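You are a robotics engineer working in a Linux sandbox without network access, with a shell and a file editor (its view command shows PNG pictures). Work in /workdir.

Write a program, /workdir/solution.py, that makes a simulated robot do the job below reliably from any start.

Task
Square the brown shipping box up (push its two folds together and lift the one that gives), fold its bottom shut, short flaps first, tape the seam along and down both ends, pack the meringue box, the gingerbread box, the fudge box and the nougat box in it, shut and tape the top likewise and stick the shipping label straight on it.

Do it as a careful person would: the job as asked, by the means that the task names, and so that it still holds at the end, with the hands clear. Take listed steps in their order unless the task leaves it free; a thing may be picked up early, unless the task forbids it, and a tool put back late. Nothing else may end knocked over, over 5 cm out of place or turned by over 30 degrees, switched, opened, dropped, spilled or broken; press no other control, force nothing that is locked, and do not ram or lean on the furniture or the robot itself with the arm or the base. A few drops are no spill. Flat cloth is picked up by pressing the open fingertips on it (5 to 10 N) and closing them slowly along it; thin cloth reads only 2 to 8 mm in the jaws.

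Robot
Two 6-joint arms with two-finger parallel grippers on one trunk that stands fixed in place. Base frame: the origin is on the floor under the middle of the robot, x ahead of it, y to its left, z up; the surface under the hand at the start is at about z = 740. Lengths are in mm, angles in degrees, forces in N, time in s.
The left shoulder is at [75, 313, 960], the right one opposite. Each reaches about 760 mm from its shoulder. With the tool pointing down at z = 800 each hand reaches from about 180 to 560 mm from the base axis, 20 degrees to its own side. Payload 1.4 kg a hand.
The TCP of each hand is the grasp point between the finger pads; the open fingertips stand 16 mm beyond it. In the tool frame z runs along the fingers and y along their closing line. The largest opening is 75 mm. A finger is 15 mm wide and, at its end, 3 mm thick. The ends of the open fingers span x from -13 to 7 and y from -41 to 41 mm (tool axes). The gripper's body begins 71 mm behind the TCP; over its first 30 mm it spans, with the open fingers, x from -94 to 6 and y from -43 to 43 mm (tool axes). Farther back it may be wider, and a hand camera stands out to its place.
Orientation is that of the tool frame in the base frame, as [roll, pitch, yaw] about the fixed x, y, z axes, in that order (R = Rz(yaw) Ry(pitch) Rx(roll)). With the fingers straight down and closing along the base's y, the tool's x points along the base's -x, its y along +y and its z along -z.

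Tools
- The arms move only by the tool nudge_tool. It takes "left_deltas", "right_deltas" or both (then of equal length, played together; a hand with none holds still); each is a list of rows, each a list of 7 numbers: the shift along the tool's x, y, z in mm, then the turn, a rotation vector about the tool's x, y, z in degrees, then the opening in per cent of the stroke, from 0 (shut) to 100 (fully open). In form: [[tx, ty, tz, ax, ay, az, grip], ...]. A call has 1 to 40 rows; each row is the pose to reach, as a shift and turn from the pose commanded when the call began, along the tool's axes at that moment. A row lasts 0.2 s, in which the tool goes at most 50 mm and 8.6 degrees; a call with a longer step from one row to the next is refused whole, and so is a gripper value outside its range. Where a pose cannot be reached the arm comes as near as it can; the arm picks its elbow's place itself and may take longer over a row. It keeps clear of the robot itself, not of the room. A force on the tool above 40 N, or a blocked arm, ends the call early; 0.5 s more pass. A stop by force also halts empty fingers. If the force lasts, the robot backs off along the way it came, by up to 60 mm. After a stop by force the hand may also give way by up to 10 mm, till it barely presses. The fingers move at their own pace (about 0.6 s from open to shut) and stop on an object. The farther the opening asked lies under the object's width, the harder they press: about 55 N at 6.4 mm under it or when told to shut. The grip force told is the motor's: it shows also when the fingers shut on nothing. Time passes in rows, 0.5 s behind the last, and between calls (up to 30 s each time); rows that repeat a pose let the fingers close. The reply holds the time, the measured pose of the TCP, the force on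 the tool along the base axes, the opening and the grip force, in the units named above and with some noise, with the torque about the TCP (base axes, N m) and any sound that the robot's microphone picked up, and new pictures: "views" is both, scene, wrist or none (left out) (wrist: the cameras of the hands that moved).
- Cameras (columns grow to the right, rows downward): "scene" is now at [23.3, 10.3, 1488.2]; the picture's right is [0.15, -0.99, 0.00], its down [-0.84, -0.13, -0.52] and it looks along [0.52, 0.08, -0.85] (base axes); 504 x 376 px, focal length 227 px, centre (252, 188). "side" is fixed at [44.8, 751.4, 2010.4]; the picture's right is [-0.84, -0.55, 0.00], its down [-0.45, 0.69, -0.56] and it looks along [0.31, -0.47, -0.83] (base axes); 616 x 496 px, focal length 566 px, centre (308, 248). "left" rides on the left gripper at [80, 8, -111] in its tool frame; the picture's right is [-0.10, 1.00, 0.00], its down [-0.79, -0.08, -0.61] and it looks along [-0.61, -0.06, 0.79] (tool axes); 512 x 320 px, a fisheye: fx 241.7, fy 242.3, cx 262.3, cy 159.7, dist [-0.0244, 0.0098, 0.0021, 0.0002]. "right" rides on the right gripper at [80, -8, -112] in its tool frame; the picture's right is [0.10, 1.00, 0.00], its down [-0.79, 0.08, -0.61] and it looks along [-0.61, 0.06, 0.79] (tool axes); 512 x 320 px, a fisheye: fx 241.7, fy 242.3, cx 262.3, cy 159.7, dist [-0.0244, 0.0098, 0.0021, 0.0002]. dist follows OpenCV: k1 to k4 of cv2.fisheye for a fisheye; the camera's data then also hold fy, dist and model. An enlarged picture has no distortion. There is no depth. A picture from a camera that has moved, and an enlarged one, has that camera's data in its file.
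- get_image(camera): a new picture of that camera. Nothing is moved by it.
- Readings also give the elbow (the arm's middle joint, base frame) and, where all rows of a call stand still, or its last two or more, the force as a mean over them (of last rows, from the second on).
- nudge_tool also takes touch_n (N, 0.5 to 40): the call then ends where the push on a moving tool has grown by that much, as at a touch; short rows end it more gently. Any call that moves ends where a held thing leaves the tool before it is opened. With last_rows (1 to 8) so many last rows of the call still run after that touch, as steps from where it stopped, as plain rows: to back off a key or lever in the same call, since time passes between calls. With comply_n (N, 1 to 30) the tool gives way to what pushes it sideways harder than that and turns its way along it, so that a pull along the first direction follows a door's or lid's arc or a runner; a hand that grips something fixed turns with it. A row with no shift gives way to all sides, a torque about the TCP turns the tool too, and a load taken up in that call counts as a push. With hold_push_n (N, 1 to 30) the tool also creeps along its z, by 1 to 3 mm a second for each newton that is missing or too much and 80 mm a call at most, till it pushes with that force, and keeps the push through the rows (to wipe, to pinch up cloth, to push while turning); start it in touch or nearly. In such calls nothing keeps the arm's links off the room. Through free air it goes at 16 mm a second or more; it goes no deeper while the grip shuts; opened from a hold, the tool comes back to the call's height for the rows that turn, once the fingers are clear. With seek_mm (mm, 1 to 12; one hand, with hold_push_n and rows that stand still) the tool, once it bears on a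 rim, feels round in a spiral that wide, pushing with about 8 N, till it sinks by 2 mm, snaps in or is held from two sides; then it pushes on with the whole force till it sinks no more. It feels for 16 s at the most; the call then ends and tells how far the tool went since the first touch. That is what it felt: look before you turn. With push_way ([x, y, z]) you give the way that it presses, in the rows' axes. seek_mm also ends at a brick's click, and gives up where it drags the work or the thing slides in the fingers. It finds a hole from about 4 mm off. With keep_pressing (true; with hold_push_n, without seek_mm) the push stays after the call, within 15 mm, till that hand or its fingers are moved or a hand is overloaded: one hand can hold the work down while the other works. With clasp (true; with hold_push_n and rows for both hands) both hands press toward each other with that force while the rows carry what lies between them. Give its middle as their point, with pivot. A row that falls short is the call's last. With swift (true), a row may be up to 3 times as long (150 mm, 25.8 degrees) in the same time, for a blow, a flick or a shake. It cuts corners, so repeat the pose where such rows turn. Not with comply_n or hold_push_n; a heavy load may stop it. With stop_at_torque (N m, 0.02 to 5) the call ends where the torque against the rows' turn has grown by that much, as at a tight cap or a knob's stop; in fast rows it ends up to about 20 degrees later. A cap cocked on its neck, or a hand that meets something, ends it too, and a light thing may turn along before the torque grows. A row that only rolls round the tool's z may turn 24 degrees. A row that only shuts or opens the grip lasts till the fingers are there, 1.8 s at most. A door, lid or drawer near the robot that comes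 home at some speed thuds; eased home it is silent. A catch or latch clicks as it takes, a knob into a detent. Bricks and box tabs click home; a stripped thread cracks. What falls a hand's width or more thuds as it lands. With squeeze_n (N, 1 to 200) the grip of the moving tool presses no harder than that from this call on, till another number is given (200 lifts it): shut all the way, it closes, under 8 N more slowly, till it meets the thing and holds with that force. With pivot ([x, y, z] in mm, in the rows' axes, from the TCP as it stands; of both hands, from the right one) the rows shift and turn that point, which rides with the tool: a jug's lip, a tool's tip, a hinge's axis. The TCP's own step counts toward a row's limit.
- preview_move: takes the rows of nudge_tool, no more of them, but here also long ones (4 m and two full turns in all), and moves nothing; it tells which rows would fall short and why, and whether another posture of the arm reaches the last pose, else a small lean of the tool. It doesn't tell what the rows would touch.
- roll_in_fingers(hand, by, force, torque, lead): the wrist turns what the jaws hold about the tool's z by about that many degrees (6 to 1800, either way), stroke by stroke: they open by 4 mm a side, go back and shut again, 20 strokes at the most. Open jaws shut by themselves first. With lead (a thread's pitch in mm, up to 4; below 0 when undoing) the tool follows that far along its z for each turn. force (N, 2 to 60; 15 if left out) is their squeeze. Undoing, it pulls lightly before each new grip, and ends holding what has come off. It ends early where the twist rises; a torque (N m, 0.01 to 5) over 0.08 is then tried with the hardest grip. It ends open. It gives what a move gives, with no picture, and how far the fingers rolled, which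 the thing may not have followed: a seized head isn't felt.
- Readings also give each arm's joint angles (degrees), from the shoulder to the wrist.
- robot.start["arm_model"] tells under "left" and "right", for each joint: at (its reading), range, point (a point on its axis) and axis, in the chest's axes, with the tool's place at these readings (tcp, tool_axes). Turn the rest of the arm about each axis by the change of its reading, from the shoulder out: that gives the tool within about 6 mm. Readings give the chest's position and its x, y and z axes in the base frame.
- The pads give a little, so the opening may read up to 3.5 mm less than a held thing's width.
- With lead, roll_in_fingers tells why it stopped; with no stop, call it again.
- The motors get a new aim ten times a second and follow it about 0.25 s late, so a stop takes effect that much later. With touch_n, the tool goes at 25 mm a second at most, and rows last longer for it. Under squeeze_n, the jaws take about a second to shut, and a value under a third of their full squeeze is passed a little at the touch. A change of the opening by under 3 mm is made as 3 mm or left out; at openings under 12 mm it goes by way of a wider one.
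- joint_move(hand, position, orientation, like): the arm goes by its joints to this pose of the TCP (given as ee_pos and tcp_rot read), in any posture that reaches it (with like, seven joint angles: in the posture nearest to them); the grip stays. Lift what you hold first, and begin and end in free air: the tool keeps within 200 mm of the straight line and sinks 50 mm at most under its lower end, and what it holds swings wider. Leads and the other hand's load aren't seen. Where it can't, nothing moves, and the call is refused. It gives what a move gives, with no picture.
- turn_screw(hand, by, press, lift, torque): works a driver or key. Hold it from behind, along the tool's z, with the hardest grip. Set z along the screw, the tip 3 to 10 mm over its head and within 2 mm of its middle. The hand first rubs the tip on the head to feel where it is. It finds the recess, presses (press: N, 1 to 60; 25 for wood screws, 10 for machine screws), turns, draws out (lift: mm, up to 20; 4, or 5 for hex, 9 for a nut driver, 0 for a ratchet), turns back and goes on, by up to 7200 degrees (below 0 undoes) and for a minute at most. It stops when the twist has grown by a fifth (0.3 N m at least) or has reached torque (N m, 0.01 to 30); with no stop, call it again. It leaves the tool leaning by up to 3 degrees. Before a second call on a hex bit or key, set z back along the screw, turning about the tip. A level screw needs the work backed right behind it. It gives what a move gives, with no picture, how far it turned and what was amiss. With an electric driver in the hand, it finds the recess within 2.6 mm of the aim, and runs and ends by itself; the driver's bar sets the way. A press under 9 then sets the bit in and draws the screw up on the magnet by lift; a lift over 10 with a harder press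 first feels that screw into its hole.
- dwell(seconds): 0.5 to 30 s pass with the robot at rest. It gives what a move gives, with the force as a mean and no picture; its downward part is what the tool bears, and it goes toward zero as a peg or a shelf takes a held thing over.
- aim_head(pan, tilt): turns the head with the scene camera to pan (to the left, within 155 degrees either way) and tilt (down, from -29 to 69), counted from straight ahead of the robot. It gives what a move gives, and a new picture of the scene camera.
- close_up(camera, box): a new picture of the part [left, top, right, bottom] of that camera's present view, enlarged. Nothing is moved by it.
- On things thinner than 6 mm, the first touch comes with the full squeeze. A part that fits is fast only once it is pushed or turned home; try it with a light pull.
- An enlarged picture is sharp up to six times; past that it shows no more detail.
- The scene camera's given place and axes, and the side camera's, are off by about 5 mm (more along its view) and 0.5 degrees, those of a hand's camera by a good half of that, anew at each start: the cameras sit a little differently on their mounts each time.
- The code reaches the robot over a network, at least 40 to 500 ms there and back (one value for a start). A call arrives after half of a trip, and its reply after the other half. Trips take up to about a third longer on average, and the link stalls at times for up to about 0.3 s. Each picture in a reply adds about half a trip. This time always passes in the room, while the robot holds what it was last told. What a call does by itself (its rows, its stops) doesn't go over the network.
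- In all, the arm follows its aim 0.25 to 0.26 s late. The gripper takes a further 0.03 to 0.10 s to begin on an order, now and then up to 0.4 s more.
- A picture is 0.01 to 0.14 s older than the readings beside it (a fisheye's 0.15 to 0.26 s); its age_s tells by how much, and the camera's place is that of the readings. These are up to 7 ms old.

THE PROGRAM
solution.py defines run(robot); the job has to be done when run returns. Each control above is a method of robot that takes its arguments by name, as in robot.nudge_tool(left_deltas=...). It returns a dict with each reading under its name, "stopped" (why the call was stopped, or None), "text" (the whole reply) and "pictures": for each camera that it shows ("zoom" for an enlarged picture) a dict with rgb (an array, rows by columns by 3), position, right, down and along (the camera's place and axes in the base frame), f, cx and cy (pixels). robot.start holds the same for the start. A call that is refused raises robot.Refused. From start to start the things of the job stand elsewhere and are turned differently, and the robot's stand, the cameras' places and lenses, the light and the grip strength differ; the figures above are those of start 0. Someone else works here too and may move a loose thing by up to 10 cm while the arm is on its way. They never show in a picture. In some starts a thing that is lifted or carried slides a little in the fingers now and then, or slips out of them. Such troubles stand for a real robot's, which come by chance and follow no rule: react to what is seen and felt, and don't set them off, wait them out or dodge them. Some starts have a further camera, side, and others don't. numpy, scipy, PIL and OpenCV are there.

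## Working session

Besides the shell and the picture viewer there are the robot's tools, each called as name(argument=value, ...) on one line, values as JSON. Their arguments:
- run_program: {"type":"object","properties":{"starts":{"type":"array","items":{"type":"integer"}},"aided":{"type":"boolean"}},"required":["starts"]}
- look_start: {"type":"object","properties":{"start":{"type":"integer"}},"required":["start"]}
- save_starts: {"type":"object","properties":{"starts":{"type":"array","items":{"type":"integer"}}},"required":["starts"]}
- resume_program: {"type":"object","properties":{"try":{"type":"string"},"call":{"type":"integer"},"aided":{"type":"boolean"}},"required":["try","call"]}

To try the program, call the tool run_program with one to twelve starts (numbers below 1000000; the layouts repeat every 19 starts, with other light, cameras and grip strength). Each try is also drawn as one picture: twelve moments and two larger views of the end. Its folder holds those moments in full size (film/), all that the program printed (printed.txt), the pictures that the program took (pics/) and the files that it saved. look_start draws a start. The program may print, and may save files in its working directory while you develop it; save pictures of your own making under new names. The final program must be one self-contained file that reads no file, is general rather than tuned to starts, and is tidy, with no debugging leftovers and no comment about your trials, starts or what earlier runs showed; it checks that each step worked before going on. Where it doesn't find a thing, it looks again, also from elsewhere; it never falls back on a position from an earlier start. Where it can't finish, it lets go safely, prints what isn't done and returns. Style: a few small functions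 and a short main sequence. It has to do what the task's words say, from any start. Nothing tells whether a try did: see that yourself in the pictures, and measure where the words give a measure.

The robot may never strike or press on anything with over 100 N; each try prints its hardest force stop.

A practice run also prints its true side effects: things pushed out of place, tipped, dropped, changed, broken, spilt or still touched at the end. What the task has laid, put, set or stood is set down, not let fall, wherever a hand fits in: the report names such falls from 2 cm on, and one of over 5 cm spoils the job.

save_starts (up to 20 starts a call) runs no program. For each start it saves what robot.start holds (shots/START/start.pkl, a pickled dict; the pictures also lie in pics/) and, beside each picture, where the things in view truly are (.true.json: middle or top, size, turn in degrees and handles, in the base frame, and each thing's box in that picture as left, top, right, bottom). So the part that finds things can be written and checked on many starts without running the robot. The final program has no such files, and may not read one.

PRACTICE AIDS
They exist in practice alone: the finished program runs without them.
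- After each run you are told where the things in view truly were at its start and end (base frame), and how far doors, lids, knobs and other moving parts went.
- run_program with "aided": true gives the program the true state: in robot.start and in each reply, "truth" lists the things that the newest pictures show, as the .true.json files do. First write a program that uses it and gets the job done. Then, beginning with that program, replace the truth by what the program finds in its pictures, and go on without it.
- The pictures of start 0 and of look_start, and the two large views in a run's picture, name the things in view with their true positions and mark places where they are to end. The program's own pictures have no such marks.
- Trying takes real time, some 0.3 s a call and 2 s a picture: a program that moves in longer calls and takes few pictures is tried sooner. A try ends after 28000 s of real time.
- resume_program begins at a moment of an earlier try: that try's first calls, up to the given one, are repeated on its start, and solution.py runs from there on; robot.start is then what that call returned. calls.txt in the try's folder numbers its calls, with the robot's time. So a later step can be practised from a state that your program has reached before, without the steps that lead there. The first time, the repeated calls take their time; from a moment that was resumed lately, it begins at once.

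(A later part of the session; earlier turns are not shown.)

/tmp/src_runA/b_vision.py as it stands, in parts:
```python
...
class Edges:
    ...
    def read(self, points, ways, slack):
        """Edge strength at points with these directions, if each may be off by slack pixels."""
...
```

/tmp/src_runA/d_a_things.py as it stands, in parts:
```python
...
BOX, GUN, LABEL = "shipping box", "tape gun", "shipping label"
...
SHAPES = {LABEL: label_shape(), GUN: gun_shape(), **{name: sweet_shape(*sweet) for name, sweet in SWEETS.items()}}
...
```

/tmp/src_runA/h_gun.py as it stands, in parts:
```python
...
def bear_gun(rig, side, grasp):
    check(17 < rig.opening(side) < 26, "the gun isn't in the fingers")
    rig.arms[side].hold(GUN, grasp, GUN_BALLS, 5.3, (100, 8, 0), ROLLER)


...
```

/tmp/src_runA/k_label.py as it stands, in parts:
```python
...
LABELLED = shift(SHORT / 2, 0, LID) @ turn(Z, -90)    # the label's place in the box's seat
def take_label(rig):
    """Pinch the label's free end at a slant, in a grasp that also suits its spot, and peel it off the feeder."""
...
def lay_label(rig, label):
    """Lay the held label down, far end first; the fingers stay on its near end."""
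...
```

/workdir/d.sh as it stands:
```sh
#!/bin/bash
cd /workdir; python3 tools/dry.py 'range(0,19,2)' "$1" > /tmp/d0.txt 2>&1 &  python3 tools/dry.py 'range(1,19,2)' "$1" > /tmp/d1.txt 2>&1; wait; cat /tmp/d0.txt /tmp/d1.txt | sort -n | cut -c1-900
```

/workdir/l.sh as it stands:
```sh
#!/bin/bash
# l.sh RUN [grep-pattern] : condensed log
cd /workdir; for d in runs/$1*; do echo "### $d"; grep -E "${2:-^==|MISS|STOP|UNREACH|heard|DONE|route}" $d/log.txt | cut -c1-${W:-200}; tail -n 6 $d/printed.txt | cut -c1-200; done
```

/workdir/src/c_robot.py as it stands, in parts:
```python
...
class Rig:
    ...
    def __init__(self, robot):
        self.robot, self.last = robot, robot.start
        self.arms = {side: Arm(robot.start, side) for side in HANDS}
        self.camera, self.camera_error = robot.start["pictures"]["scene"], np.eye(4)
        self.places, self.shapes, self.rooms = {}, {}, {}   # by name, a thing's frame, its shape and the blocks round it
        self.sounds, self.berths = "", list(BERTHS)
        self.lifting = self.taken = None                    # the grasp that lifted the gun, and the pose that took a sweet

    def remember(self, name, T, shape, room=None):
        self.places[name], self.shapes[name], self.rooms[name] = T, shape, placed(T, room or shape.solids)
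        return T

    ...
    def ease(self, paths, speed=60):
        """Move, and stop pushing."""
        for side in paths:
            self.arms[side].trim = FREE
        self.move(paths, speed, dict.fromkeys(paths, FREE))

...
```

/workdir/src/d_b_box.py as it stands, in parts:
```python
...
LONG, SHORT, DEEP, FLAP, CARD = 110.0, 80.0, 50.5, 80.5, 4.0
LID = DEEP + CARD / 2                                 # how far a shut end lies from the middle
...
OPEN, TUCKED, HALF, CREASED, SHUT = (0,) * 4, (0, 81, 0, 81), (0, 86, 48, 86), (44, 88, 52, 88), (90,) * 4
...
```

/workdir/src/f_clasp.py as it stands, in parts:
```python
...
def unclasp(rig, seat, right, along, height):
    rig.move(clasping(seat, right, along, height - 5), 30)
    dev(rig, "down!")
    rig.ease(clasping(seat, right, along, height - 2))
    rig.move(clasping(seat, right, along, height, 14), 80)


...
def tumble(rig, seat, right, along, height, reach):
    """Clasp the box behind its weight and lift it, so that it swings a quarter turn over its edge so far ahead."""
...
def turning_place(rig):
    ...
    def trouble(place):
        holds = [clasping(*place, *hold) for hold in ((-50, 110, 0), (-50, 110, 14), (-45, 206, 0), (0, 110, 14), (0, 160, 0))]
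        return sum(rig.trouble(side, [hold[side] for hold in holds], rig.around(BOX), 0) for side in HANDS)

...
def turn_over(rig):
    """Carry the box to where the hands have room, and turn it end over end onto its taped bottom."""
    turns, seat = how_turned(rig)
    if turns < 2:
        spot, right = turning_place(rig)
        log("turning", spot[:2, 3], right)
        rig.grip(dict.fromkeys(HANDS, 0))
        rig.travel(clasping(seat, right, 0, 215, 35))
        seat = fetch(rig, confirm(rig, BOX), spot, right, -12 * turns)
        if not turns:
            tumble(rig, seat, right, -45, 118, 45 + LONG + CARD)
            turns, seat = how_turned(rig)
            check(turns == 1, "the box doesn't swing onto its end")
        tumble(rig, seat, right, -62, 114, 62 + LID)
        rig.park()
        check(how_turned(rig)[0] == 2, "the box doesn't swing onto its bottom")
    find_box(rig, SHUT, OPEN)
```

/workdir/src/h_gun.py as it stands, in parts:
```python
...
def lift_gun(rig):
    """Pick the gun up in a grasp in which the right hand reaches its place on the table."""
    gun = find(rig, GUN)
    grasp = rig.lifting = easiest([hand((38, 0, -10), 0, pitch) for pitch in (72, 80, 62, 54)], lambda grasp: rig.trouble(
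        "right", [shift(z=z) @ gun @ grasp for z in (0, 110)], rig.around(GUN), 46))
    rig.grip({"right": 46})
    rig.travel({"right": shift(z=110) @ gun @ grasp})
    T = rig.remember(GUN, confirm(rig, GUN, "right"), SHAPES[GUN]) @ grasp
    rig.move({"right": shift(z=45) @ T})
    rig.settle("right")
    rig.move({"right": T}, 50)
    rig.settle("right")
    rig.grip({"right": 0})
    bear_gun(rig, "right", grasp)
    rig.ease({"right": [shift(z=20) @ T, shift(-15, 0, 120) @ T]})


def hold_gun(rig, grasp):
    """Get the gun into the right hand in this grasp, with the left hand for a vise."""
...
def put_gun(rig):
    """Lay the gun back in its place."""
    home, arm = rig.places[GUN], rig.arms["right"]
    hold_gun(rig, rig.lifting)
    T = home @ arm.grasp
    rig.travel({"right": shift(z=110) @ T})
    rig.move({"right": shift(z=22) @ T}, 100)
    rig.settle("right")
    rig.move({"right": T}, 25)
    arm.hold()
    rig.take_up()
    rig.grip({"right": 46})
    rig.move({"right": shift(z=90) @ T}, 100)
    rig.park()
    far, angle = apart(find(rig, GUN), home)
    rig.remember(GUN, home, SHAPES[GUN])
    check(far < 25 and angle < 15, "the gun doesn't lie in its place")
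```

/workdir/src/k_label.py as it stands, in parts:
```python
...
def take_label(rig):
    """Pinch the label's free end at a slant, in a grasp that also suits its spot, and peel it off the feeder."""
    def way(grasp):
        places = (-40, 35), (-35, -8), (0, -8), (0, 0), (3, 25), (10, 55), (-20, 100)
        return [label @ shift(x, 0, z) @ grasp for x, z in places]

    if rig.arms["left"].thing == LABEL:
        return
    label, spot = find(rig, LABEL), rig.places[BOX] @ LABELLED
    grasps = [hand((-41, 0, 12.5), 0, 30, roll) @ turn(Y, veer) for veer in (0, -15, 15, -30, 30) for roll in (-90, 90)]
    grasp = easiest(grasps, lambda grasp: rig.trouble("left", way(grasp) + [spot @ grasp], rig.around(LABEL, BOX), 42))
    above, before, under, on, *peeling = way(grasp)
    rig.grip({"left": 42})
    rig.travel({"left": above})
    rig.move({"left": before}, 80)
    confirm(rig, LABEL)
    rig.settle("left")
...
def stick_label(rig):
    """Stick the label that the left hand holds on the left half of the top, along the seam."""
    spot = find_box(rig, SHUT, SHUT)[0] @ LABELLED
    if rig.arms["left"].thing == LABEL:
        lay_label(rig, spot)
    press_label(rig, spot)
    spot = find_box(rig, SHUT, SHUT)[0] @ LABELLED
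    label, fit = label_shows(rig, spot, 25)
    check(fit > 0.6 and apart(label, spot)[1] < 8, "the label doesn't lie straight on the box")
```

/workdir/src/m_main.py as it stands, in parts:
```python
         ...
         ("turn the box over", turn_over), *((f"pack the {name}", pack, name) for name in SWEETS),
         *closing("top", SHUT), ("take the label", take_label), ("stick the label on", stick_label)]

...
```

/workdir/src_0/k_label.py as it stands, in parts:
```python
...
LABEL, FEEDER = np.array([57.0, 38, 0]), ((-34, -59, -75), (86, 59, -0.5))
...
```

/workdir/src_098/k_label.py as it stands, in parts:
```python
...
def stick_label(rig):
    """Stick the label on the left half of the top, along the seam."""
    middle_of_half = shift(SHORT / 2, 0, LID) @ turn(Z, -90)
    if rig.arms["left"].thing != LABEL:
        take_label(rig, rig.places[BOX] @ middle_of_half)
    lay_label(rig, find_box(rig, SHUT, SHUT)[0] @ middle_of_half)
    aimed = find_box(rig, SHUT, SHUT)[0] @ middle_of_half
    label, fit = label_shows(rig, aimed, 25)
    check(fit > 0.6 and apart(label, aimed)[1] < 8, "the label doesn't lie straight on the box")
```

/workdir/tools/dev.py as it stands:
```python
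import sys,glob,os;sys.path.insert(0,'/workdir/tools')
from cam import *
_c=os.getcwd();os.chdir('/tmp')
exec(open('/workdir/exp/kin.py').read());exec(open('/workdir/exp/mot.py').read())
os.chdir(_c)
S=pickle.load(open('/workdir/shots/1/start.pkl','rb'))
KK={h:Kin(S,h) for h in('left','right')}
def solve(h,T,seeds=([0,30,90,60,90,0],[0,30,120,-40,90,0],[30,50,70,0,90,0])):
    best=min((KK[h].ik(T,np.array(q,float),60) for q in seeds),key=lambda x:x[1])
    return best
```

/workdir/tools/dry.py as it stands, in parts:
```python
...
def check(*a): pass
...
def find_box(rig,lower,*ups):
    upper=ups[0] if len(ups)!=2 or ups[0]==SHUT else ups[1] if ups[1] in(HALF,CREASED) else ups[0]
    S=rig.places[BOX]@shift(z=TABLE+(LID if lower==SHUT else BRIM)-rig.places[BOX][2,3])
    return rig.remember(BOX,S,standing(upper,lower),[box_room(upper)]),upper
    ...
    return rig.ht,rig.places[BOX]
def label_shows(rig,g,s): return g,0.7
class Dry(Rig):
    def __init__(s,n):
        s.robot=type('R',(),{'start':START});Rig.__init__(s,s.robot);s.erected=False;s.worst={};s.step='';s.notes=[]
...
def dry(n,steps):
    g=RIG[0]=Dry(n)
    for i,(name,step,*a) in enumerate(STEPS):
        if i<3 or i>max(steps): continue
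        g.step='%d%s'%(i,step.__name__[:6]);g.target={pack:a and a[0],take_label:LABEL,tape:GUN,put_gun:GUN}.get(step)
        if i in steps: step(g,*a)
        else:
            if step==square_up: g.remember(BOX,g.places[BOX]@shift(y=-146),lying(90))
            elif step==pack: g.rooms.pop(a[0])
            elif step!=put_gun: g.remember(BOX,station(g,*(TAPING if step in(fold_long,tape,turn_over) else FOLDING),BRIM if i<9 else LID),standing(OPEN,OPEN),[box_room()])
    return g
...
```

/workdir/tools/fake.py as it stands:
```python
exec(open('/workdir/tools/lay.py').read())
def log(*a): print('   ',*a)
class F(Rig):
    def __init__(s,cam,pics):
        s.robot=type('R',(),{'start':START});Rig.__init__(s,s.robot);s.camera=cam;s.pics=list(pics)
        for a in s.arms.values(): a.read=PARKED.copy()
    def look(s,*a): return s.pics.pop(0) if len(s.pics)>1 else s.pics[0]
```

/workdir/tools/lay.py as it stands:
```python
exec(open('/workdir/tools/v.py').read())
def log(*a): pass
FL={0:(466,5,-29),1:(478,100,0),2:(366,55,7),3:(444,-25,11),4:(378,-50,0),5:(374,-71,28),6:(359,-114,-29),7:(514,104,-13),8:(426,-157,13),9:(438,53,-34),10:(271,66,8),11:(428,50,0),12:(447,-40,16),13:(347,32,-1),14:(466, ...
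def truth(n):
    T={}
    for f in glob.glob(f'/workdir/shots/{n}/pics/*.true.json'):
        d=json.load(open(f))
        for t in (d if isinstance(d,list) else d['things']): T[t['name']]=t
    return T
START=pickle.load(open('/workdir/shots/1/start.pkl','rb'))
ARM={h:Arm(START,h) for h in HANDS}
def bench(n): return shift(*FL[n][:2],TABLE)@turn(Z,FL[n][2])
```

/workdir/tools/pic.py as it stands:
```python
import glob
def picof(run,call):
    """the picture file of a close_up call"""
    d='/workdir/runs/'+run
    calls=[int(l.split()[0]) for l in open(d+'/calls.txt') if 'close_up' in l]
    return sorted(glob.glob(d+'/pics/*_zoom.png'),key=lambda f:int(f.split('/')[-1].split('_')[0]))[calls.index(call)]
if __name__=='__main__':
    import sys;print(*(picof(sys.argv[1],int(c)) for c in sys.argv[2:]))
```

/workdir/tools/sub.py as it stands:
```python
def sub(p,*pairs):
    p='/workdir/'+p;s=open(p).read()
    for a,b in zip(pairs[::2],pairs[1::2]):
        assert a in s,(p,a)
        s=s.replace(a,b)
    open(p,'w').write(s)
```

View /workdir/view/a.png

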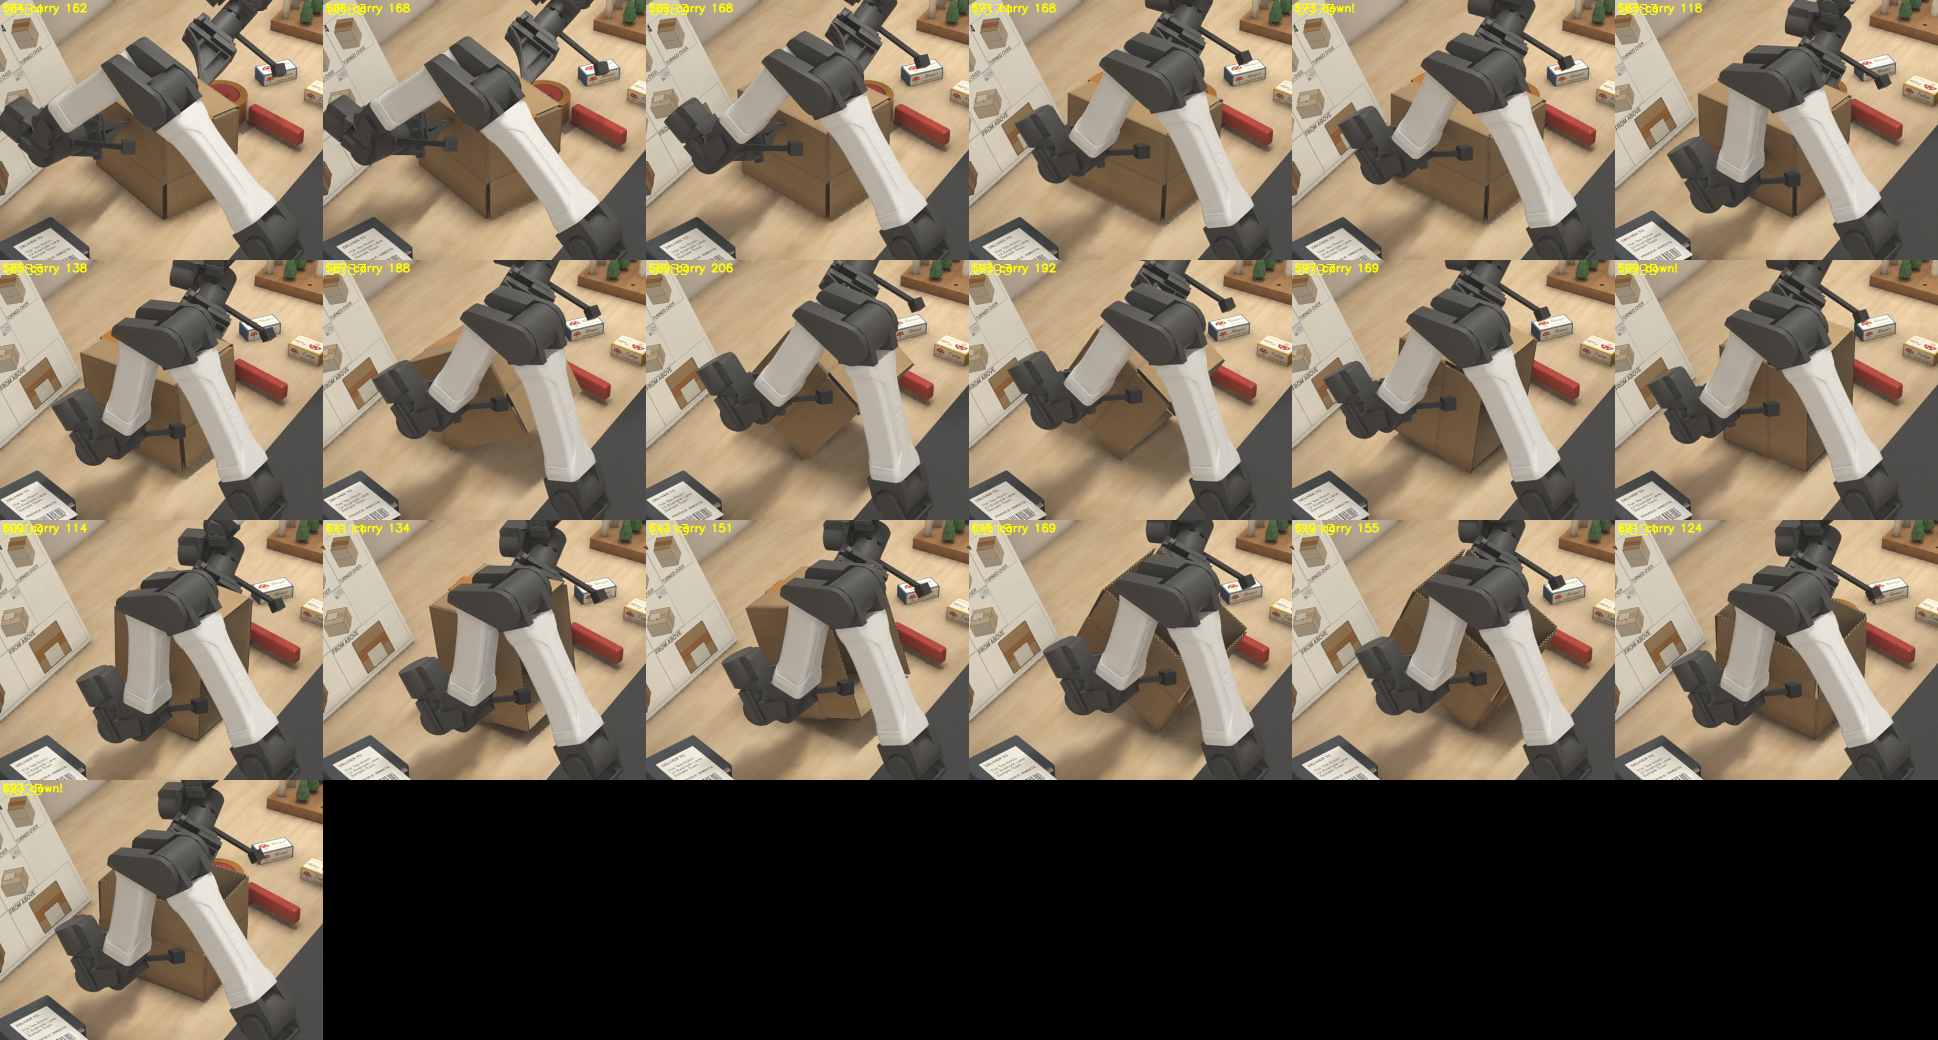

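```bash
cd /workdir; grep -h "^label" runs/111_start*/log.txt; python3 - <<'E'
exec(open('/workdir/tools/sub.py').read())
sub('src/f_clasp.py','''along, height - 5), 30)''','''along, height - 10), 30)''',
'''tumble(rig, seat, right, -45, 118, 45 + LONG + CARD)''','''tumble(rig, seat, right, -48, 112, 48 + LONG + CARD)''',
'''tumble(rig, seat, right, -62, 114, 62 + LID)''','''tumble(rig, seat, right, -62, 108, 62 + LID)''',
'''((-50, 110, 0), (-50, 110, 14), (-45, 206, 0), (0, 110, 14), (0, 160, 0))''','''((-50, 106, 0), (-50, 106, 14), (-48, 206, 0), (0, 104, 0), (0, 110, 14))''')
sub('src/c_robot.py','''        self.lifting = self.taken = None                    # the grasp that lifted the gun, and the pose that took a sweet
''','''        self.lifting = self.gun_home = None                 # the grasp that lifted the gun, and from where
        self.taken = None                                   # the pose in which a sweet box was taken
''')
sub('src/h_gun.py','''    bear_gun(rig, "right", grasp)
    rig.ease(''','''    bear_gun(rig, "right", grasp)
    if rig.gun_home is None:
        rig.gun_home = rig.places[GUN]
    rig.remember(GUN, rig.gun_home, SHAPES[GUN])
    rig.ease(''',
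'''    home, arm = rig.places[GUN], rig.arms["right"]
''','''    home, arm = rig.gun_home, rig.arms["right"]
''',
'''    rig.remember(GUN, home, SHAPES[GUN])
    check(far < 25 and angle < 15, "the gun doesn't lie in its place")
''','''    check(far < 25 and angle < 15, "the gun doesn't lie in its place")
    rig.gun_home = None
''')
sub('src/k_label.py','''    if rig.arms["left"].thing == LABEL:
        return
    label, spot''','''    label, spot''',
'''    """Stick the label that the left hand holds on the left half of the top, along the seam."""
    spot = find_box(rig, SHUT, SHUT)[0] @ LABELLED
    if rig.arms["left"].thing == LABEL:
        lay_label(rig, spot)
''','''    """Stick the label on the left half of the top, along the seam."""
    spot = find_box(rig, SHUT, SHUT)[0] @ LABELLED
    if rig.arms["left"].thing != LABEL and label_shows(rig, spot, 25)[1] < 0.6:
        take_label(rig)
    if rig.arms["left"].thing == LABEL:
        lay_label(rig, spot)
''')
sub('src/m_main.py',''', ("take the label", take_label), ("stick''',''', ("stick''')
s=open('tools/dry.py').read().replace("take_label:LABEL","stick_label:LABEL").replace("def label_shows(rig,g,s): return g,0.7","def label_shows(rig,g,s):\n    rig.ls=getattr(rig,'ls',0)+1\n    return g,0.7*(rig.ls>2)")
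open('tools/dry.py','w').write(s)
E
python3 tools/pic.py 111_start25 $(grep close_up runs/111_start25/calls.txt | tail -n 7 | cut -d' ' -f1)
```

```text
label [-8.  18.8  0. ] 0.4 0.3
label [ 4.8 -0.   0. ] 0.4 0.97
label [22.5 18.7  0. ] 2.2 0.5
label [-0.1  3.6  0. ] 0.7 0.97
label [22.8 17.7  0. ] 4.8 0.36
label [ 1.8 -0.5  0. ] 0.5 0.98
/workdir/runs/111_start25/pics/1471_zoom.png /workdir/runs/111_start25/pics/1474_zoom.png /workdir/runs/111_start25/pics/1475_zoom.png /workdir/runs/111_start25/pics/1478_zoom.png /workdir/runs/111_start25/pics/1493_zoom.png /workdir/runs/111_start25/pics/1521_zoom.png /workdir/runs/111_start25/pics/1522_zoom.png
```

```bash
cd /workdir; cat mk.sh; cat src/k_label.py; cat src/m_main.py
```

```text
#!/bin/bash
# [MIN=minutes] mk.sh ['python lines'] : dev build
cd /workdir; cat src/[a-y]_*.py exp/dev.py > solution.py; echo "DEADLINE=$(( $(date +%s) + 60*${MIN:-600} ))" >> solution.py; echo "$1" >> solution.py; python3 -m py_compile solution.py

# ---------------------------------------------------------------- the label

LABELLED = shift(SHORT / 2, 0, LID) @ turn(Z, -90)    # the label's place in the box's seat


def take_label(rig):
    """Pinch the label's free end at a slant, in a grasp that also suits its spot, and peel it off the feeder."""
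    def way(grasp):
        places = (-40, 35), (-35, -8), (0, -8), (0, 0), (3, 25), (10, 55), (-20, 100)
        return [label @ shift(x, 0, z) @ grasp for x, z in places]

    label, spot = find(rig, LABEL), rig.places[BOX] @ LABELLED
    grasps = [hand((-41, 0, 12.5), 0, 30, roll) @ turn(Y, veer) for veer in (0, -15, 15, -30, 30) for roll in (-90, 90)]
    grasp = easiest(grasps, lambda grasp: rig.trouble("left", way(grasp) + [spot @ grasp], rig.around(LABEL, BOX), 42))
    above, before, under, on, *peeling = way(grasp)
    rig.grip({"left": 42})
    rig.travel({"left": above})
    rig.move({"left": before}, 80)
    confirm(rig, LABEL)
    rig.settle("left")
    rig.move({"left": under}, 30)
    rig.settle("left")
    rig.grip({"left": 14})
    rig.move({"left": on}, 30)
    rig.settle("left")
    rig.grip({"left": 0})
    dev(rig, "pinch! %.1f" % rig.opening("left"), label[:3, 3], 110)
    rig.arms["left"].hold(LABEL, grasp, [(x, 0, 0, 38) for x in (-19, 19)])
    rig.move({"left": peeling}, 30)
    rig.park()
    if label_shows(rig, label, 12)[1] > 0.78:
        rig.arms["left"].hold()
        raise Miss("the label stayed on the feeder")


def label_shows(rig, guess, spread):
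    """Where a label lies near a guess, and how well its edges show."""
    T, fit = locate(Edges(rig.look(guess[:3, 3], 110)), SHAPES[LABEL].lines, guess, (spread, spread, 0, 0, 0, 20))
    log("label", (inv(guess) @ T)[:3, 3], round(apart(T, guess)[1], 1), round(fit, 2))
    return T, fit


def lay_label(rig, label):
    """Lay the held label down, far end first; the fingers stay on its near end."""
    grasp = rig.arms["left"].grasp
    rig.travel({"left": label @ shift(22, 0, 100) @ grasp})
    confirm(rig, BOX)
    for x, z in ((22, 62), (19, 50), (10, 30), (3, 12), (0, 2)):
        rig.move({"left": label @ shift(x, 0, z) @ grasp}, 30)
        rig.settle("left")
    rig.arms["left"].hold()
    dev(rig, "laid!", None, 130)


def press_label(rig, label):
    """Press the label on with the right hand's tips; the left hand lets go of it on the way."""
    def dab(x):
        T = label @ hand((x, 0, 0), *way)
        rig.move({"right": shift(z=14) @ T}, 80)
        rig.settle("right")
        rig.move({"right": T}, 30)
        rig.reach({"right": T}, {"right": -10 * Z})
        dev(rig, "dab", None, 110)

    def lift(height):
        rig.ease({"right": [rig.goal("right"), shift(z=height) @ rig.goal("right")]})

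    def trouble(way):
        T = label @ hand((5, 0, 0), *way)
        return right.strain(T) + max(25 - spacing(right.balls(right.solve(T)[0]), left.balls(left.goal)), 0)

    left, right = (rig.arms[side] for side in HANDS)
    way = easiest([(toward, pitch, roll) for roll in (0, 40, -40) for pitch in (60, 54) for toward in (60, 90, 120, 150)], trouble)
    rig.grip({"right": 0})
    rig.travel({"right": label @ hand((38, 0, 60), *way)})
    dab(38)
    lift(16)
    dab(5)
    if rig.busy(["left"]):
        rig.grip({"left": 13})
        rig.move({"left": [label @ shift(x, 0, z) @ inv(label) @ rig.goal("left") for x, z in ((-35, 2), (-50, 68))]}, 30)
        rig.park("left")
    lift(16)
    dab(-38)
    lift(40)
    rig.park()


def stick_label(rig):
    """Stick the label on the left half of the top, along the seam."""
    spot = find_box(rig, SHUT, SHUT)[0] @ LABELLED
    if rig.arms["left"].thing != LABEL and label_shows(rig, spot, 25)[1] < 0.6:
        take_label(rig)
    if rig.arms["left"].thing == LABEL:
        lay_label(rig, spot)
    press_label(rig, spot)
    spot = find_box(rig, SHUT, SHUT)[0] @ LABELLED
    label, fit = label_shows(rig, spot, 25)
    check(fit > 0.6 and apart(label, spot)[1] < 8, "the label doesn't lie straight on the box")

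# ---------------------------------------------------------------- the job

def look_round(rig):
    """Park the arms, learn the head's height over the table from the flat box, and find the things."""
    for side in HANDS:
        rig.anchor(side)
    rig.swing(dict.fromkeys(HANDS, PARKED))
    rig.camera = rig.note(rig.robot.aim_head(pan=0, tilt=55))["pictures"]["scene"]
    bench, _ = find_lying(rig, (3,))
    shape = lying(2)
    seen, _ = locate(Edges(rig.look(bench[:3, 3], 165)), shape.lines, bench, (12, 12, 18, 1, 1, 1), shape.solids, rig.blocks())
    rig.camera_error = shift(z=TABLE - seen[2, 3]) @ rig.camera_error
    log("camera z", TABLE - seen[2, 3])
    pictures = survey(rig)
    for name in SHAPES:
        if not pick_out(rig, name, pictures):
            find(rig, name)


def closing(end, lower):
    return [(f"fold the {end}'s short flaps", fold_short, lower), (f"fold the {end}'s long flaps", fold_long, lower),
            (f"tape the {end}", tape, lower), ("put the tape gun back", put_gun)]


STEPS = [("find the things", look_round), *((f"calibrate the {side} arm", calibrate, side) for side in HANDS),
         ("square the box up", square_up), ("stand it bottom up", stand_up), *closing("bottom", OPEN),
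         ("turn the box over", turn_over), *((f"pack the {name}", pack, name) for name in SWEETS),
         *closing("top", SHUT), ("stick the label on", stick_label)]


TRIES = 6


def attempt(rig, step, *arguments):
    """Try a step up to six times, with the hands drawn back in between; returns what went wrong last, if it failed."""
    for _ in range(TRIES):
        try:
            step(rig, *arguments)
            return None
        except (Miss, rig.robot.Refused) as miss:
            log("MISS", step.__name__, miss)
            trouble = str(miss)
        if step is not Rig.withdraw:
            attempt(rig, Rig.withdraw)
    return trouble


def run(robot):
    rig = Rig(robot)
    for i, (name, step, *arguments) in enumerate(STEPS):
        trouble = attempt(rig, step, *arguments)
        if trouble:
            if GUN in (arm.thing for arm in rig.arms.values()):
                attempt(rig, put_gun)
            print(f"Stopped, because {trouble}. Not done:", "; ".join(name for name, *_ in STEPS[i:]))
            return
```

```bash
cd /workdir; cat /tmp/v1.py; ./l.sh 111 'label' | head -40; ls runs/111_start25/pics | tail -20; cat exp/dev.py
```

```text
exec(open('/workdir/tools/fake.py').read());exec(open('/workdir/tools/pic.py').read().split("if __name__")[0])
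import json
def lp(f):
    j=json.load(open(f[:-4]+'.json'));j=j.get('camera',j) if isinstance(j.get('camera'),dict) else j
    p={k:np.array(v) if isinstance(v,list) else v for k,v in j.items()};p['rgb']=cv2.imread(f)[:,:,::-1].copy();return p
cam=lp('/workdir/runs/111_start19/pics/004_scene.png');p=lp(picof('111_start19',438));print(p.keys())
g=F(cam,[p]);c=card_map(g,p);print(floor(cam))
cv2.imwrite('/workdir/view/a.png',np.hstack([p['rgb'][:,:,::-1],cv2.resize(np.uint8(127+127*np.dstack([c]*3)),p['rgb'].shape[1::-1])]))
### runs/111_start1
found shipping label [570.9 394.9 815. ] 179.8 0.77
Stopped, because the box can't be made out. Not done: turn the box over; pack the meringue box; pack the gingerbread box; pack the fudge box; pack the nougat box; fold the top's short flaps; fold the 
### runs/111_start11
found shipping label [526.  343.8 815. ] 0.0 0.81
Stopped, because the box can't be made out. Not done: turn the box over; pack the meringue box; pack the gingerbread box; pack the fudge box; pack the nougat box; fold the top's short flaps; fold the 
### runs/111_start12
found shipping label [483.4 268.2 815. ] -151.0 0.87
Stopped, because the box can't be made out. Not done: turn the box over; pack the meringue box; pack the gingerbread box; pack the fudge box; pack the nougat box; fold the top's short flaps; fold the 
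### runs/111_start15
found shipping label [532.6 357.4 815. ] -0.0 0.79
Stopped, because the box can't be made out. Not done: turn the box over; pack the meringue box; pack the gingerbread box; pack the fudge box; pack the nougat box; fold the top's short flaps; fold the 
### runs/111_start16
found shipping label [475.9 246.9 815. ] -179.9 0.8
Stopped, because the box can't be made out. Not done: stand it bottom up; fold the bottom's short flaps; fold the bottom's long flaps; tape the bottom; put the tape gun back; turn the box over; pack t
### runs/111_start18
found shipping label [482.4 343.7 815. ] 0.0 0.79
== 18 take_label call 1271 t=2412 22:31 cpu 124
found shipping label [481.7 343.3 815. ] 0.1 0.83
confirm shipping label [ 0.3 -0.1] 0.97 [ 0.1 -0. ] 0.97
label [-8.  18.8  0. ] 0.4 0.3
== 19 stick_label call 1295 t=2455 22:31 cpu 125
label [ 4.8 -0.   0. ] 0.4 0.97
### runs/111_start19
found shipping label [518.1 402.7 815. ] -18.7 0.76
Stopped, because the box can't be made out. Not done: tape the bottom; put the tape gun back; turn the box over; pack the meringue box; pack the gingerbread box; pack the fudge box; pack the nougat bo
### runs/111_start25
found shipping label [534.6 175.  815. ] -15.2 0.78
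== 18 take_label call 1382 t=2523 22:33 cpu 137
found shipping label [534.3 174.6 815. ] -15.3 0.78
confirm shipping label [ 0.2 -0.4] 0.97 [ 0.3 -0.4] 0.98
label [22.5 18.7  0. ] 2.2 0.5
== 19 stick_label call 1404 t=2564 22:33 cpu 138
label [-0.1  3.6  0. ] 0.7 0.97
### runs/111_start27
found shipping label [639.4 165.6 815. ] 174.4 0.85
Stopped, because the box can't be made out. Not done: turn the box over; pack the meringue box; pack the gingerbread box; pack the fudge box; pack the nougat box; fold the top's short flaps; fold the 
### runs/111_start29
found shipping label [479.4 352.5 815. ] -9.1 0.79
== 18 take_label call 1373 t=2603 22:33 cpu 137
906_zoom.json
906_zoom.png
910_zoom.json
910_zoom.png
927_zoom.json
927_zoom.png
950_zoom.json
950_zoom.png
954_zoom.json
954_zoom.png
959_zoom.json
959_zoom.png
979_zoom.json
979_zoom.png
984_zoom.json
984_zoom.png
985_zoom.json
985_zoom.png
989_zoom.json
989_zoom.png

# ---- dev helpers
import pickle,os,time as _time
np.set_printoptions(precision=1,suppress=True,linewidth=200)
LOG=open('log.txt','w');ALL=set();CUR=[''];NOPIC=[False]
def log(*a): print(*a,file=LOG,flush=True)
def things(r): return {t['name'].replace('brown shipping box','').strip():t for t in r.get('truth',[])}
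class Counted:
    def __init__(s,robot,n=0): s._r,s.n,s.start,s.Refused=robot,n,robot.start,robot.Refused
    def __getattr__(s,k):
        f=getattr(s._r,k)
        def g(**a):
            s.n+=1;r=f(**a)
            for l in r['text'].splitlines():
                if 'heard' in l and 'rip' not in l: log('  #%d'%s.n,l)
            return r
        return g
def dev(g,tag,P=None,rad=240):
    if NOPIC[0] or not('!' in tag or CUR[0] in ALL): return
    if BOX not in g.places: return
    if P is None: P=g.places[BOX][:3,3]*(1,1,0)+(0,0,850)
    if isinstance(P,str): r={};im=g.look(g.pose(P)[:3,3],45 if rad==240 else rad,P)['rgb'][:,:,::-1].copy()
    else:
        p=g.side or g.camera;P=np.array(P,float);size=np.array(p['rgb'].shape[1::-1])
        half=np.minimum(size/size[1]*rad*scale(p,P),size/2).astype(int);m=np.clip(project(p,P),half,size-half).astype(int)
        r=g.robot.close_up(camera='side' if g.side else 'scene',box=np.r_[m-half,m+half].tolist());im=r['pictures']['zoom']['rgb'][:,:,::-1].copy()
    os.makedirs('s',exist_ok=True)
    cv2.putText(im,'%d %s'%(g.robot.n,tag),(4,22),0,.7,(0,255,255),2);cv2.imwrite('s/%04d.png'%g.robot.n,im)
    t=things(r)
    if g.arms['right'].thing==GUN:
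        log('   gun',(g.pose('right')@inv(g.arms['right'].grasp))[:3,3],at(g.pose('right'),g.arms['right'].point),'box',g.places[BOX][:3,3],[{a:b for a,b in v.items() if a in('centre','top','handles','yaw','tilt')} for k,v in t.items() if 'gun' in k])
    if CUR[0]=='turn_over': log('   box',[(k,{a:b for a,b in v.items() if a in('centre','top','yaw','tilt')}) for k,v in t.items() if k in('','inside')],'mid',(g.pose('left')+g.pose('right'))[:3,3]/2)
    log('#%d'%g.robot.n,tag,'|',' '.join(f"{''.join(w[0] for w in k.split())}={v['now']:.0f}" for k,v in sorted(t.items()) if 'now' in v and abs(v['now'])>1.6),'| in',t.get('inside',{}).get('top'),t.get('inside',{}).get('yaw'),'| tips',g.pose('left')[:3,3],g.pose('right')[:3,3],'| F',np.round(g.last['left_force']).astype(int),np.round(g.last['right_force']).astype(int))
def save(g,name):
    os.makedirs('ck',exist_ok=True)
    pickle.dump(({n:(dict((k,tuple(s)) for k,s in v.items()) if n=='shapes' else v) for n,v in vars(g).items() if n not in('robot','arms')},{h:vars(a) for h,a in g.arms.items()},g.robot.n),open(f'ck/{name}.pkl','wb'))
def load(robot,path):
    G,A,n=pickle.load(open(path,'rb'))
    g=Rig.__new__(Rig);vars(g).update(G);g.robot=Counted(robot,n);g.arms={};g.shapes={k:Shape(*s) for k,s in g.shapes.items()}
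    for h in A: g.arms[h]=Arm.__new__(Arm);vars(g.arms[h]).update(A[h])
    return g
UN=[0]
def unreach(*a):
    UN[0]+=1
    if UN[0]<4 or UN[0]%20==0: log('UNREACH',UN[0],*a)
_attempt,_Rig,_steps=attempt,Rig.__init__,list(STEPS)
def attempt(g,step,*a):
    i=next((i for i,s in enumerate(_steps) if s[1:]==(step,*a) and i>getattr(g,'done',-1)),None);CUR[0]=step.__name__;UN[0]=0
    if i is not None: save(g,'%02d'%i)
    log('==',i,step.__name__,'call',g.robot.n,'t=%.0f'%g.last['time'],_time.strftime('%H:%M'),'cpu %.0f'%_time.process_time())
    if i is not None and _time.time()>DEADLINE: log('DEADLINE');raise SystemExit
    r=_attempt(g,step,*a)
    if r: log('GAVE UP')
    if i is not None: g.done=i
    if i==len(_steps)-1 and not r: log('ALL DONE t=%.0f'%g.last['time'],_time.strftime('%H:%M'))
    return r
NO=int(os.getcwd().split('start')[-1].split('_')[0]) if 'start' in os.getcwd() else -1
_calibrate=calibrate
def calibrate(g,side):
    f='/workdir/cache/%d_%s.npy'%(NO,side)
    if os.path.exists(f): g.arms[side].error=np.load(f);return
    _calibrate(g,side);np.save(f,g.arms[side].error)
for _i in (1,2): _steps[_i]=(_steps[_i][0],calibrate,_steps[_i][2])
_withdraw=Rig.withdraw
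def withdraw(g): dev(g,'miss!');_withdraw(g)
Rig.withdraw=withdraw
_run=run
def run(robot):
    global STEPS
    if RESUME and robot.start['time']>1:
        R=RESUME[NO] if isinstance(RESUME,dict) else RESUME
        g=load(robot,'/workdir/runs/%s/ck/%02d.pkl'%R);STEPS=_steps[R[1]:LAST+1];Rig.__init__=lambda s,r:vars(s).update(vars(g))
    else:
        STEPS=_steps[:LAST+1];robot=Counted(robot)
        if NO in EXP: STEPS=_steps[:EXP[NO][0]]+[('exp',*EXP[NO][1:])]
        def init(s,r): _Rig(s,r);s.side=r.start['pictures'].get('side')
        Rig.__init__=init
    _run(robot)
RESUME,LAST,EXP=None,99,{}
def tries(n):
    global TRIES
    TRIES=n
```

```bash
cd /workdir; cat tools/fake.py; cat tools/pic.py | head -40; ls runs/111_start25/pics | grep -E '^1[34][0-9][0-9]' | grep png | tr '\n' ' '; sed -n '1376,1412p' runs/111_start25/calls.txt | cut -c1-150
```

```text
exec(open('/workdir/tools/lay.py').read())
def log(*a): print('   ',*a)
class F(Rig):
    def __init__(s,cam,pics):
        s.robot=type('R',(),{'start':START});Rig.__init__(s,s.robot);s.camera=cam;s.pics=list(pics)
        for a in s.arms.values(): a.read=PARKED.copy()
    def look(s,*a): return s.pics.pop(0) if len(s.pics)>1 else s.pics[0]
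import glob
def picof(run,call):
    """the picture file of a close_up call"""
    d='/workdir/runs/'+run
    calls=[int(l.split()[0]) for l in open(d+'/calls.txt') if 'close_up' in l]
    return sorted(glob.glob(d+'/pics/*_zoom.png'),key=lambda f:int(f.split('/')[-1].split('_')[0]))[calls.index(call)]
if __name__=='__main__':
    import sys;print(*(picof(sys.argv[1],int(c)) for c in sys.argv[2:]))
1345_zoom.png 1358_zoom.png 1359_zoom.png 1362_zoom.png 1369_zoom.png 1375_zoom.png 1379_zoom.png 1383_zoom.png 1387_zoom.png 1393_zoom.png 1400_zoom.png 1417_zoom.png 1437_zoom.png 1452_zoom.png 1453_zoom.png 1458_zoom.png 1471_zoom.png 1474_zoom.png 1475_zoom.png 1478_zoom.png 1493_zoom.png 1376 2514.2 s nudge_tool
1377 2515.0 s nudge_tool
1378 2515.8 s nudge_tool
1379 2517.4 s nudge_tool
1380 2519.2 s nudge_tool
1381 2522.7 s nudge_tool
1382 2522.8 s close_up
1383 2523.5 s close_up
1384 2525.6 s nudge_tool
1385 2531.9 s nudge_tool
1386 2533.9 s nudge_tool
1387 2535.1 s dwell
1388 2535.2 s close_up
1389 2536.5 s nudge_tool
1390 2537.5 s nudge_tool
1391 2538.5 s nudge_tool
1392 2539.5 s nudge_tool
1393 2541.9 s nudge_tool
1394 2542.9 s nudge_tool
1395 2543.9 s nudge_tool
1396 2545.6 s nudge_tool
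1397 2546.8 s nudge_tool
1398 2547.8 s nudge_tool
1399 2548.8 s nudge_tool
1400 2550.4 s nudge_tool
1401 2550.5 s close_up
1402 2558.2 s nudge_tool
1403 2564.3 s nudge_tool
1404 2564.4 s close_up
1405 2564.7 s close_up
1406 2572.5 s nudge_tool
1407 2573.7 s dwell
1408 2573.8 s close_up
1409 2577.1 s nudge_tool
1410 2578.1 s nudge_tool
1411 2579.1 s nudge_tool
1412 2580.1 s nudge_tool
```

```bash
cd /workdir; cat src/b_vision.py
```

```text
# ---------------------------------------------------------------- pictures

def project(picture, points):
    d = (points - picture["position"]) @ np.array([picture[k] for k in ("right", "down", "along")]).T
    return picture["f"] * d[..., :2] / d[..., 2:] + (picture["cx"], picture["cy"])


def moved(T, picture):
    """The picture with its camera's place and axes carried along by T."""
    axes = {k: T[:3, :3] @ picture[k] for k in ("right", "down", "along")}
    return {**picture, **axes, "position": at(T, picture["position"])}


def tints(picture, grid):
    """The logarithms of red/green, blue/green and brightness at a grid of points; NaN outside the picture."""
    light = np.log(picture["rgb"] + np.float32(8))
    tint = np.dstack([light[..., 0] - light[..., 1], light[..., 2] - light[..., 1], light.mean(2)])
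    return cv2.remap(tint, project(picture, grid).astype(np.float32), None, cv2.INTER_LINEAR, borderValue=[np.nan] * 3)


def scale(picture, point):
    """Pixels to the millimetre at a point."""
    return picture["f"] / ((point - picture["position"]) @ picture["along"])


def hidden(picture, points, blocks):
    """Which points lie behind one of the blocks."""
    covered = np.zeros(len(points), bool)
    for T, half in blocks:
        start = at(inv(T), points)
        way = unit(at(inv(T), picture["position"]) - start) + 1e-9
        ends = np.array([(-half - start) / way, (half - start) / way])
        covered |= ends.max(0).min(1) > np.maximum(ends.min(0).max(1), 0) + 0.3
    return covered


def block_edges(blocks, shortest=10):
    lines = []
    for T, half in blocks:
        for i in np.flatnonzero(2 * half > shortest):
            for signs in ((1, 1), (1, -1), (-1, 1), (-1, -1)):
                lines.append(at(T, [np.insert(signs, i, end) * half for end in (-1, 1)]))
    return lines


def outline(corners):
    return list(zip(corners, np.roll(corners, 1, 0)))


def dotted(lines, spacing=9):
    """Points along lines, and the lines' directions there."""
    points, ways = [], []
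    for a, b in lines:
        n = max(1, int(np.linalg.norm(b - a) / spacing))
        points += [a + (b - a) * (i + 0.5) / n for i in range(n)]
        ways += [unit(b - a)] * n
    return np.array(points), np.array(ways)


class Edges:
    """How strongly a picture shows an edge, for each pixel and each of 12 directions."""

    def __init__(self, picture):
        self.picture, self.widened = picture, {}
        light = np.log(cv2.GaussianBlur(picture["rgb"].astype(np.float32), (0, 0), 0.8) + 12)
        warmth = 2.5 * cv2.GaussianBlur(light[..., 0] - light[..., 2], (0, 0), 0.8)
        down, right = np.gradient(np.dstack([light.mean(2), warmth]), axis=(0, 1))
        self.maps = []
        for angle in np.arange(12) * 15:
            across, along = down * cos(angle) - right * sin(angle), down * sin(angle) + right * cos(angle)
            step = np.maximum(np.abs(across) - np.abs(along), 0).max(2) ** 2
            self.maps.append((step / (step + 0.04 ** 2)).astype(np.float32))

    def read(self, points, ways, slack):
        """Edge strength at points with these directions, if each may be off by slack pixels."""
        if slack not in self.widened:
            square = np.ones((2 * slack + 1,) * 2)
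            self.widened[slack] = np.pad([cv2.GaussianBlur(cv2.dilate(m, square), (0, 0), 0.5 + slack / 2)
                                          for m in self.maps], ((0, 0), (1, 1), (1, 1)))
        maps, pixels = self.widened[slack], project(self.picture, points)
        d = project(self.picture, points + ways) - pixels
        direction = np.rint(np.arctan2(d[..., 1], d[..., 0]) * 12 / np.pi).astype(int) % 12
        u, v = (np.clip(pixels[..., i] + 1.5, 0, maps.shape[2 - i] - 1).astype(int) for i in (0, 1))
        return maps[direction, v, u]


def shown(edges, lines, blocks, slack=2):
    """How well these lines show (0 to 1), as far as the blocks don't hide them."""
    points, ways = dotted(lines, 4)
    seen = ~hidden(edges.picture, points, blocks)
    return edges.read(points, ways, int(slack * scale(edges.picture, points[0])))[seen].sum() / (seen.sum() + 5)


def locate(edges, lines, guess, spread, blocks=(), others=()):
    """The pose near guess at which a model's lines lie best on a picture's edges, and how well (0 to 1).

    spread bounds the shifts along and turns about the model's axes; blocks are the model's own solids
    and others those of the room that may hide it.
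    """
    points, ways = dotted(lines)
    seen = ~hidden(edges.picture, at(guess, points), placed(guess, blocks) + list(others))
    if seen.sum() < 10:
        return guess, 0.0
    points, ways = points[seen], ways[seen]
    lever = np.r_[1, 1, 1, np.full(3, np.radians(np.linalg.norm(points, axis=1).mean()))]
    random, best, reach = np.random.default_rng(0), np.zeros((1, 6)), np.array(spread, float)
    first = int(np.clip(8 * np.prod(1 + reach * lever / 5), 1500, 16000))
    for step, count in ((5, first), (3, min(first, 3000)), (1.5, 1500), (0.7, 800), (0.3, 600)):
        tries = best[random.integers(len(best), size=count)] + random.uniform(-1, 1, (count, 6)) * reach
        R = guess[:3, :3] @ Rotation.from_rotvec(tries[:, 3:], degrees=True).as_matrix()
        some = slice(None, None, 1 + len(points) * count // 2000000)
        fit = edges.read(points[some] @ R.transpose(0, 2, 1) + at(guess, tries[:, None, :3]),
                         ways[some] @ R.transpose(0, 2, 1), int(step * scale(edges.picture, guess[:3, 3]))).mean(1)
        best, reach = tries[np.argsort(-fit)[:count // 100]], np.minimum(reach, 1.5 * step / lever)
    found = best.mean(0)
    return guess @ frame(found[:3]) @ turn(found[3:], 1), fit.max()
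```

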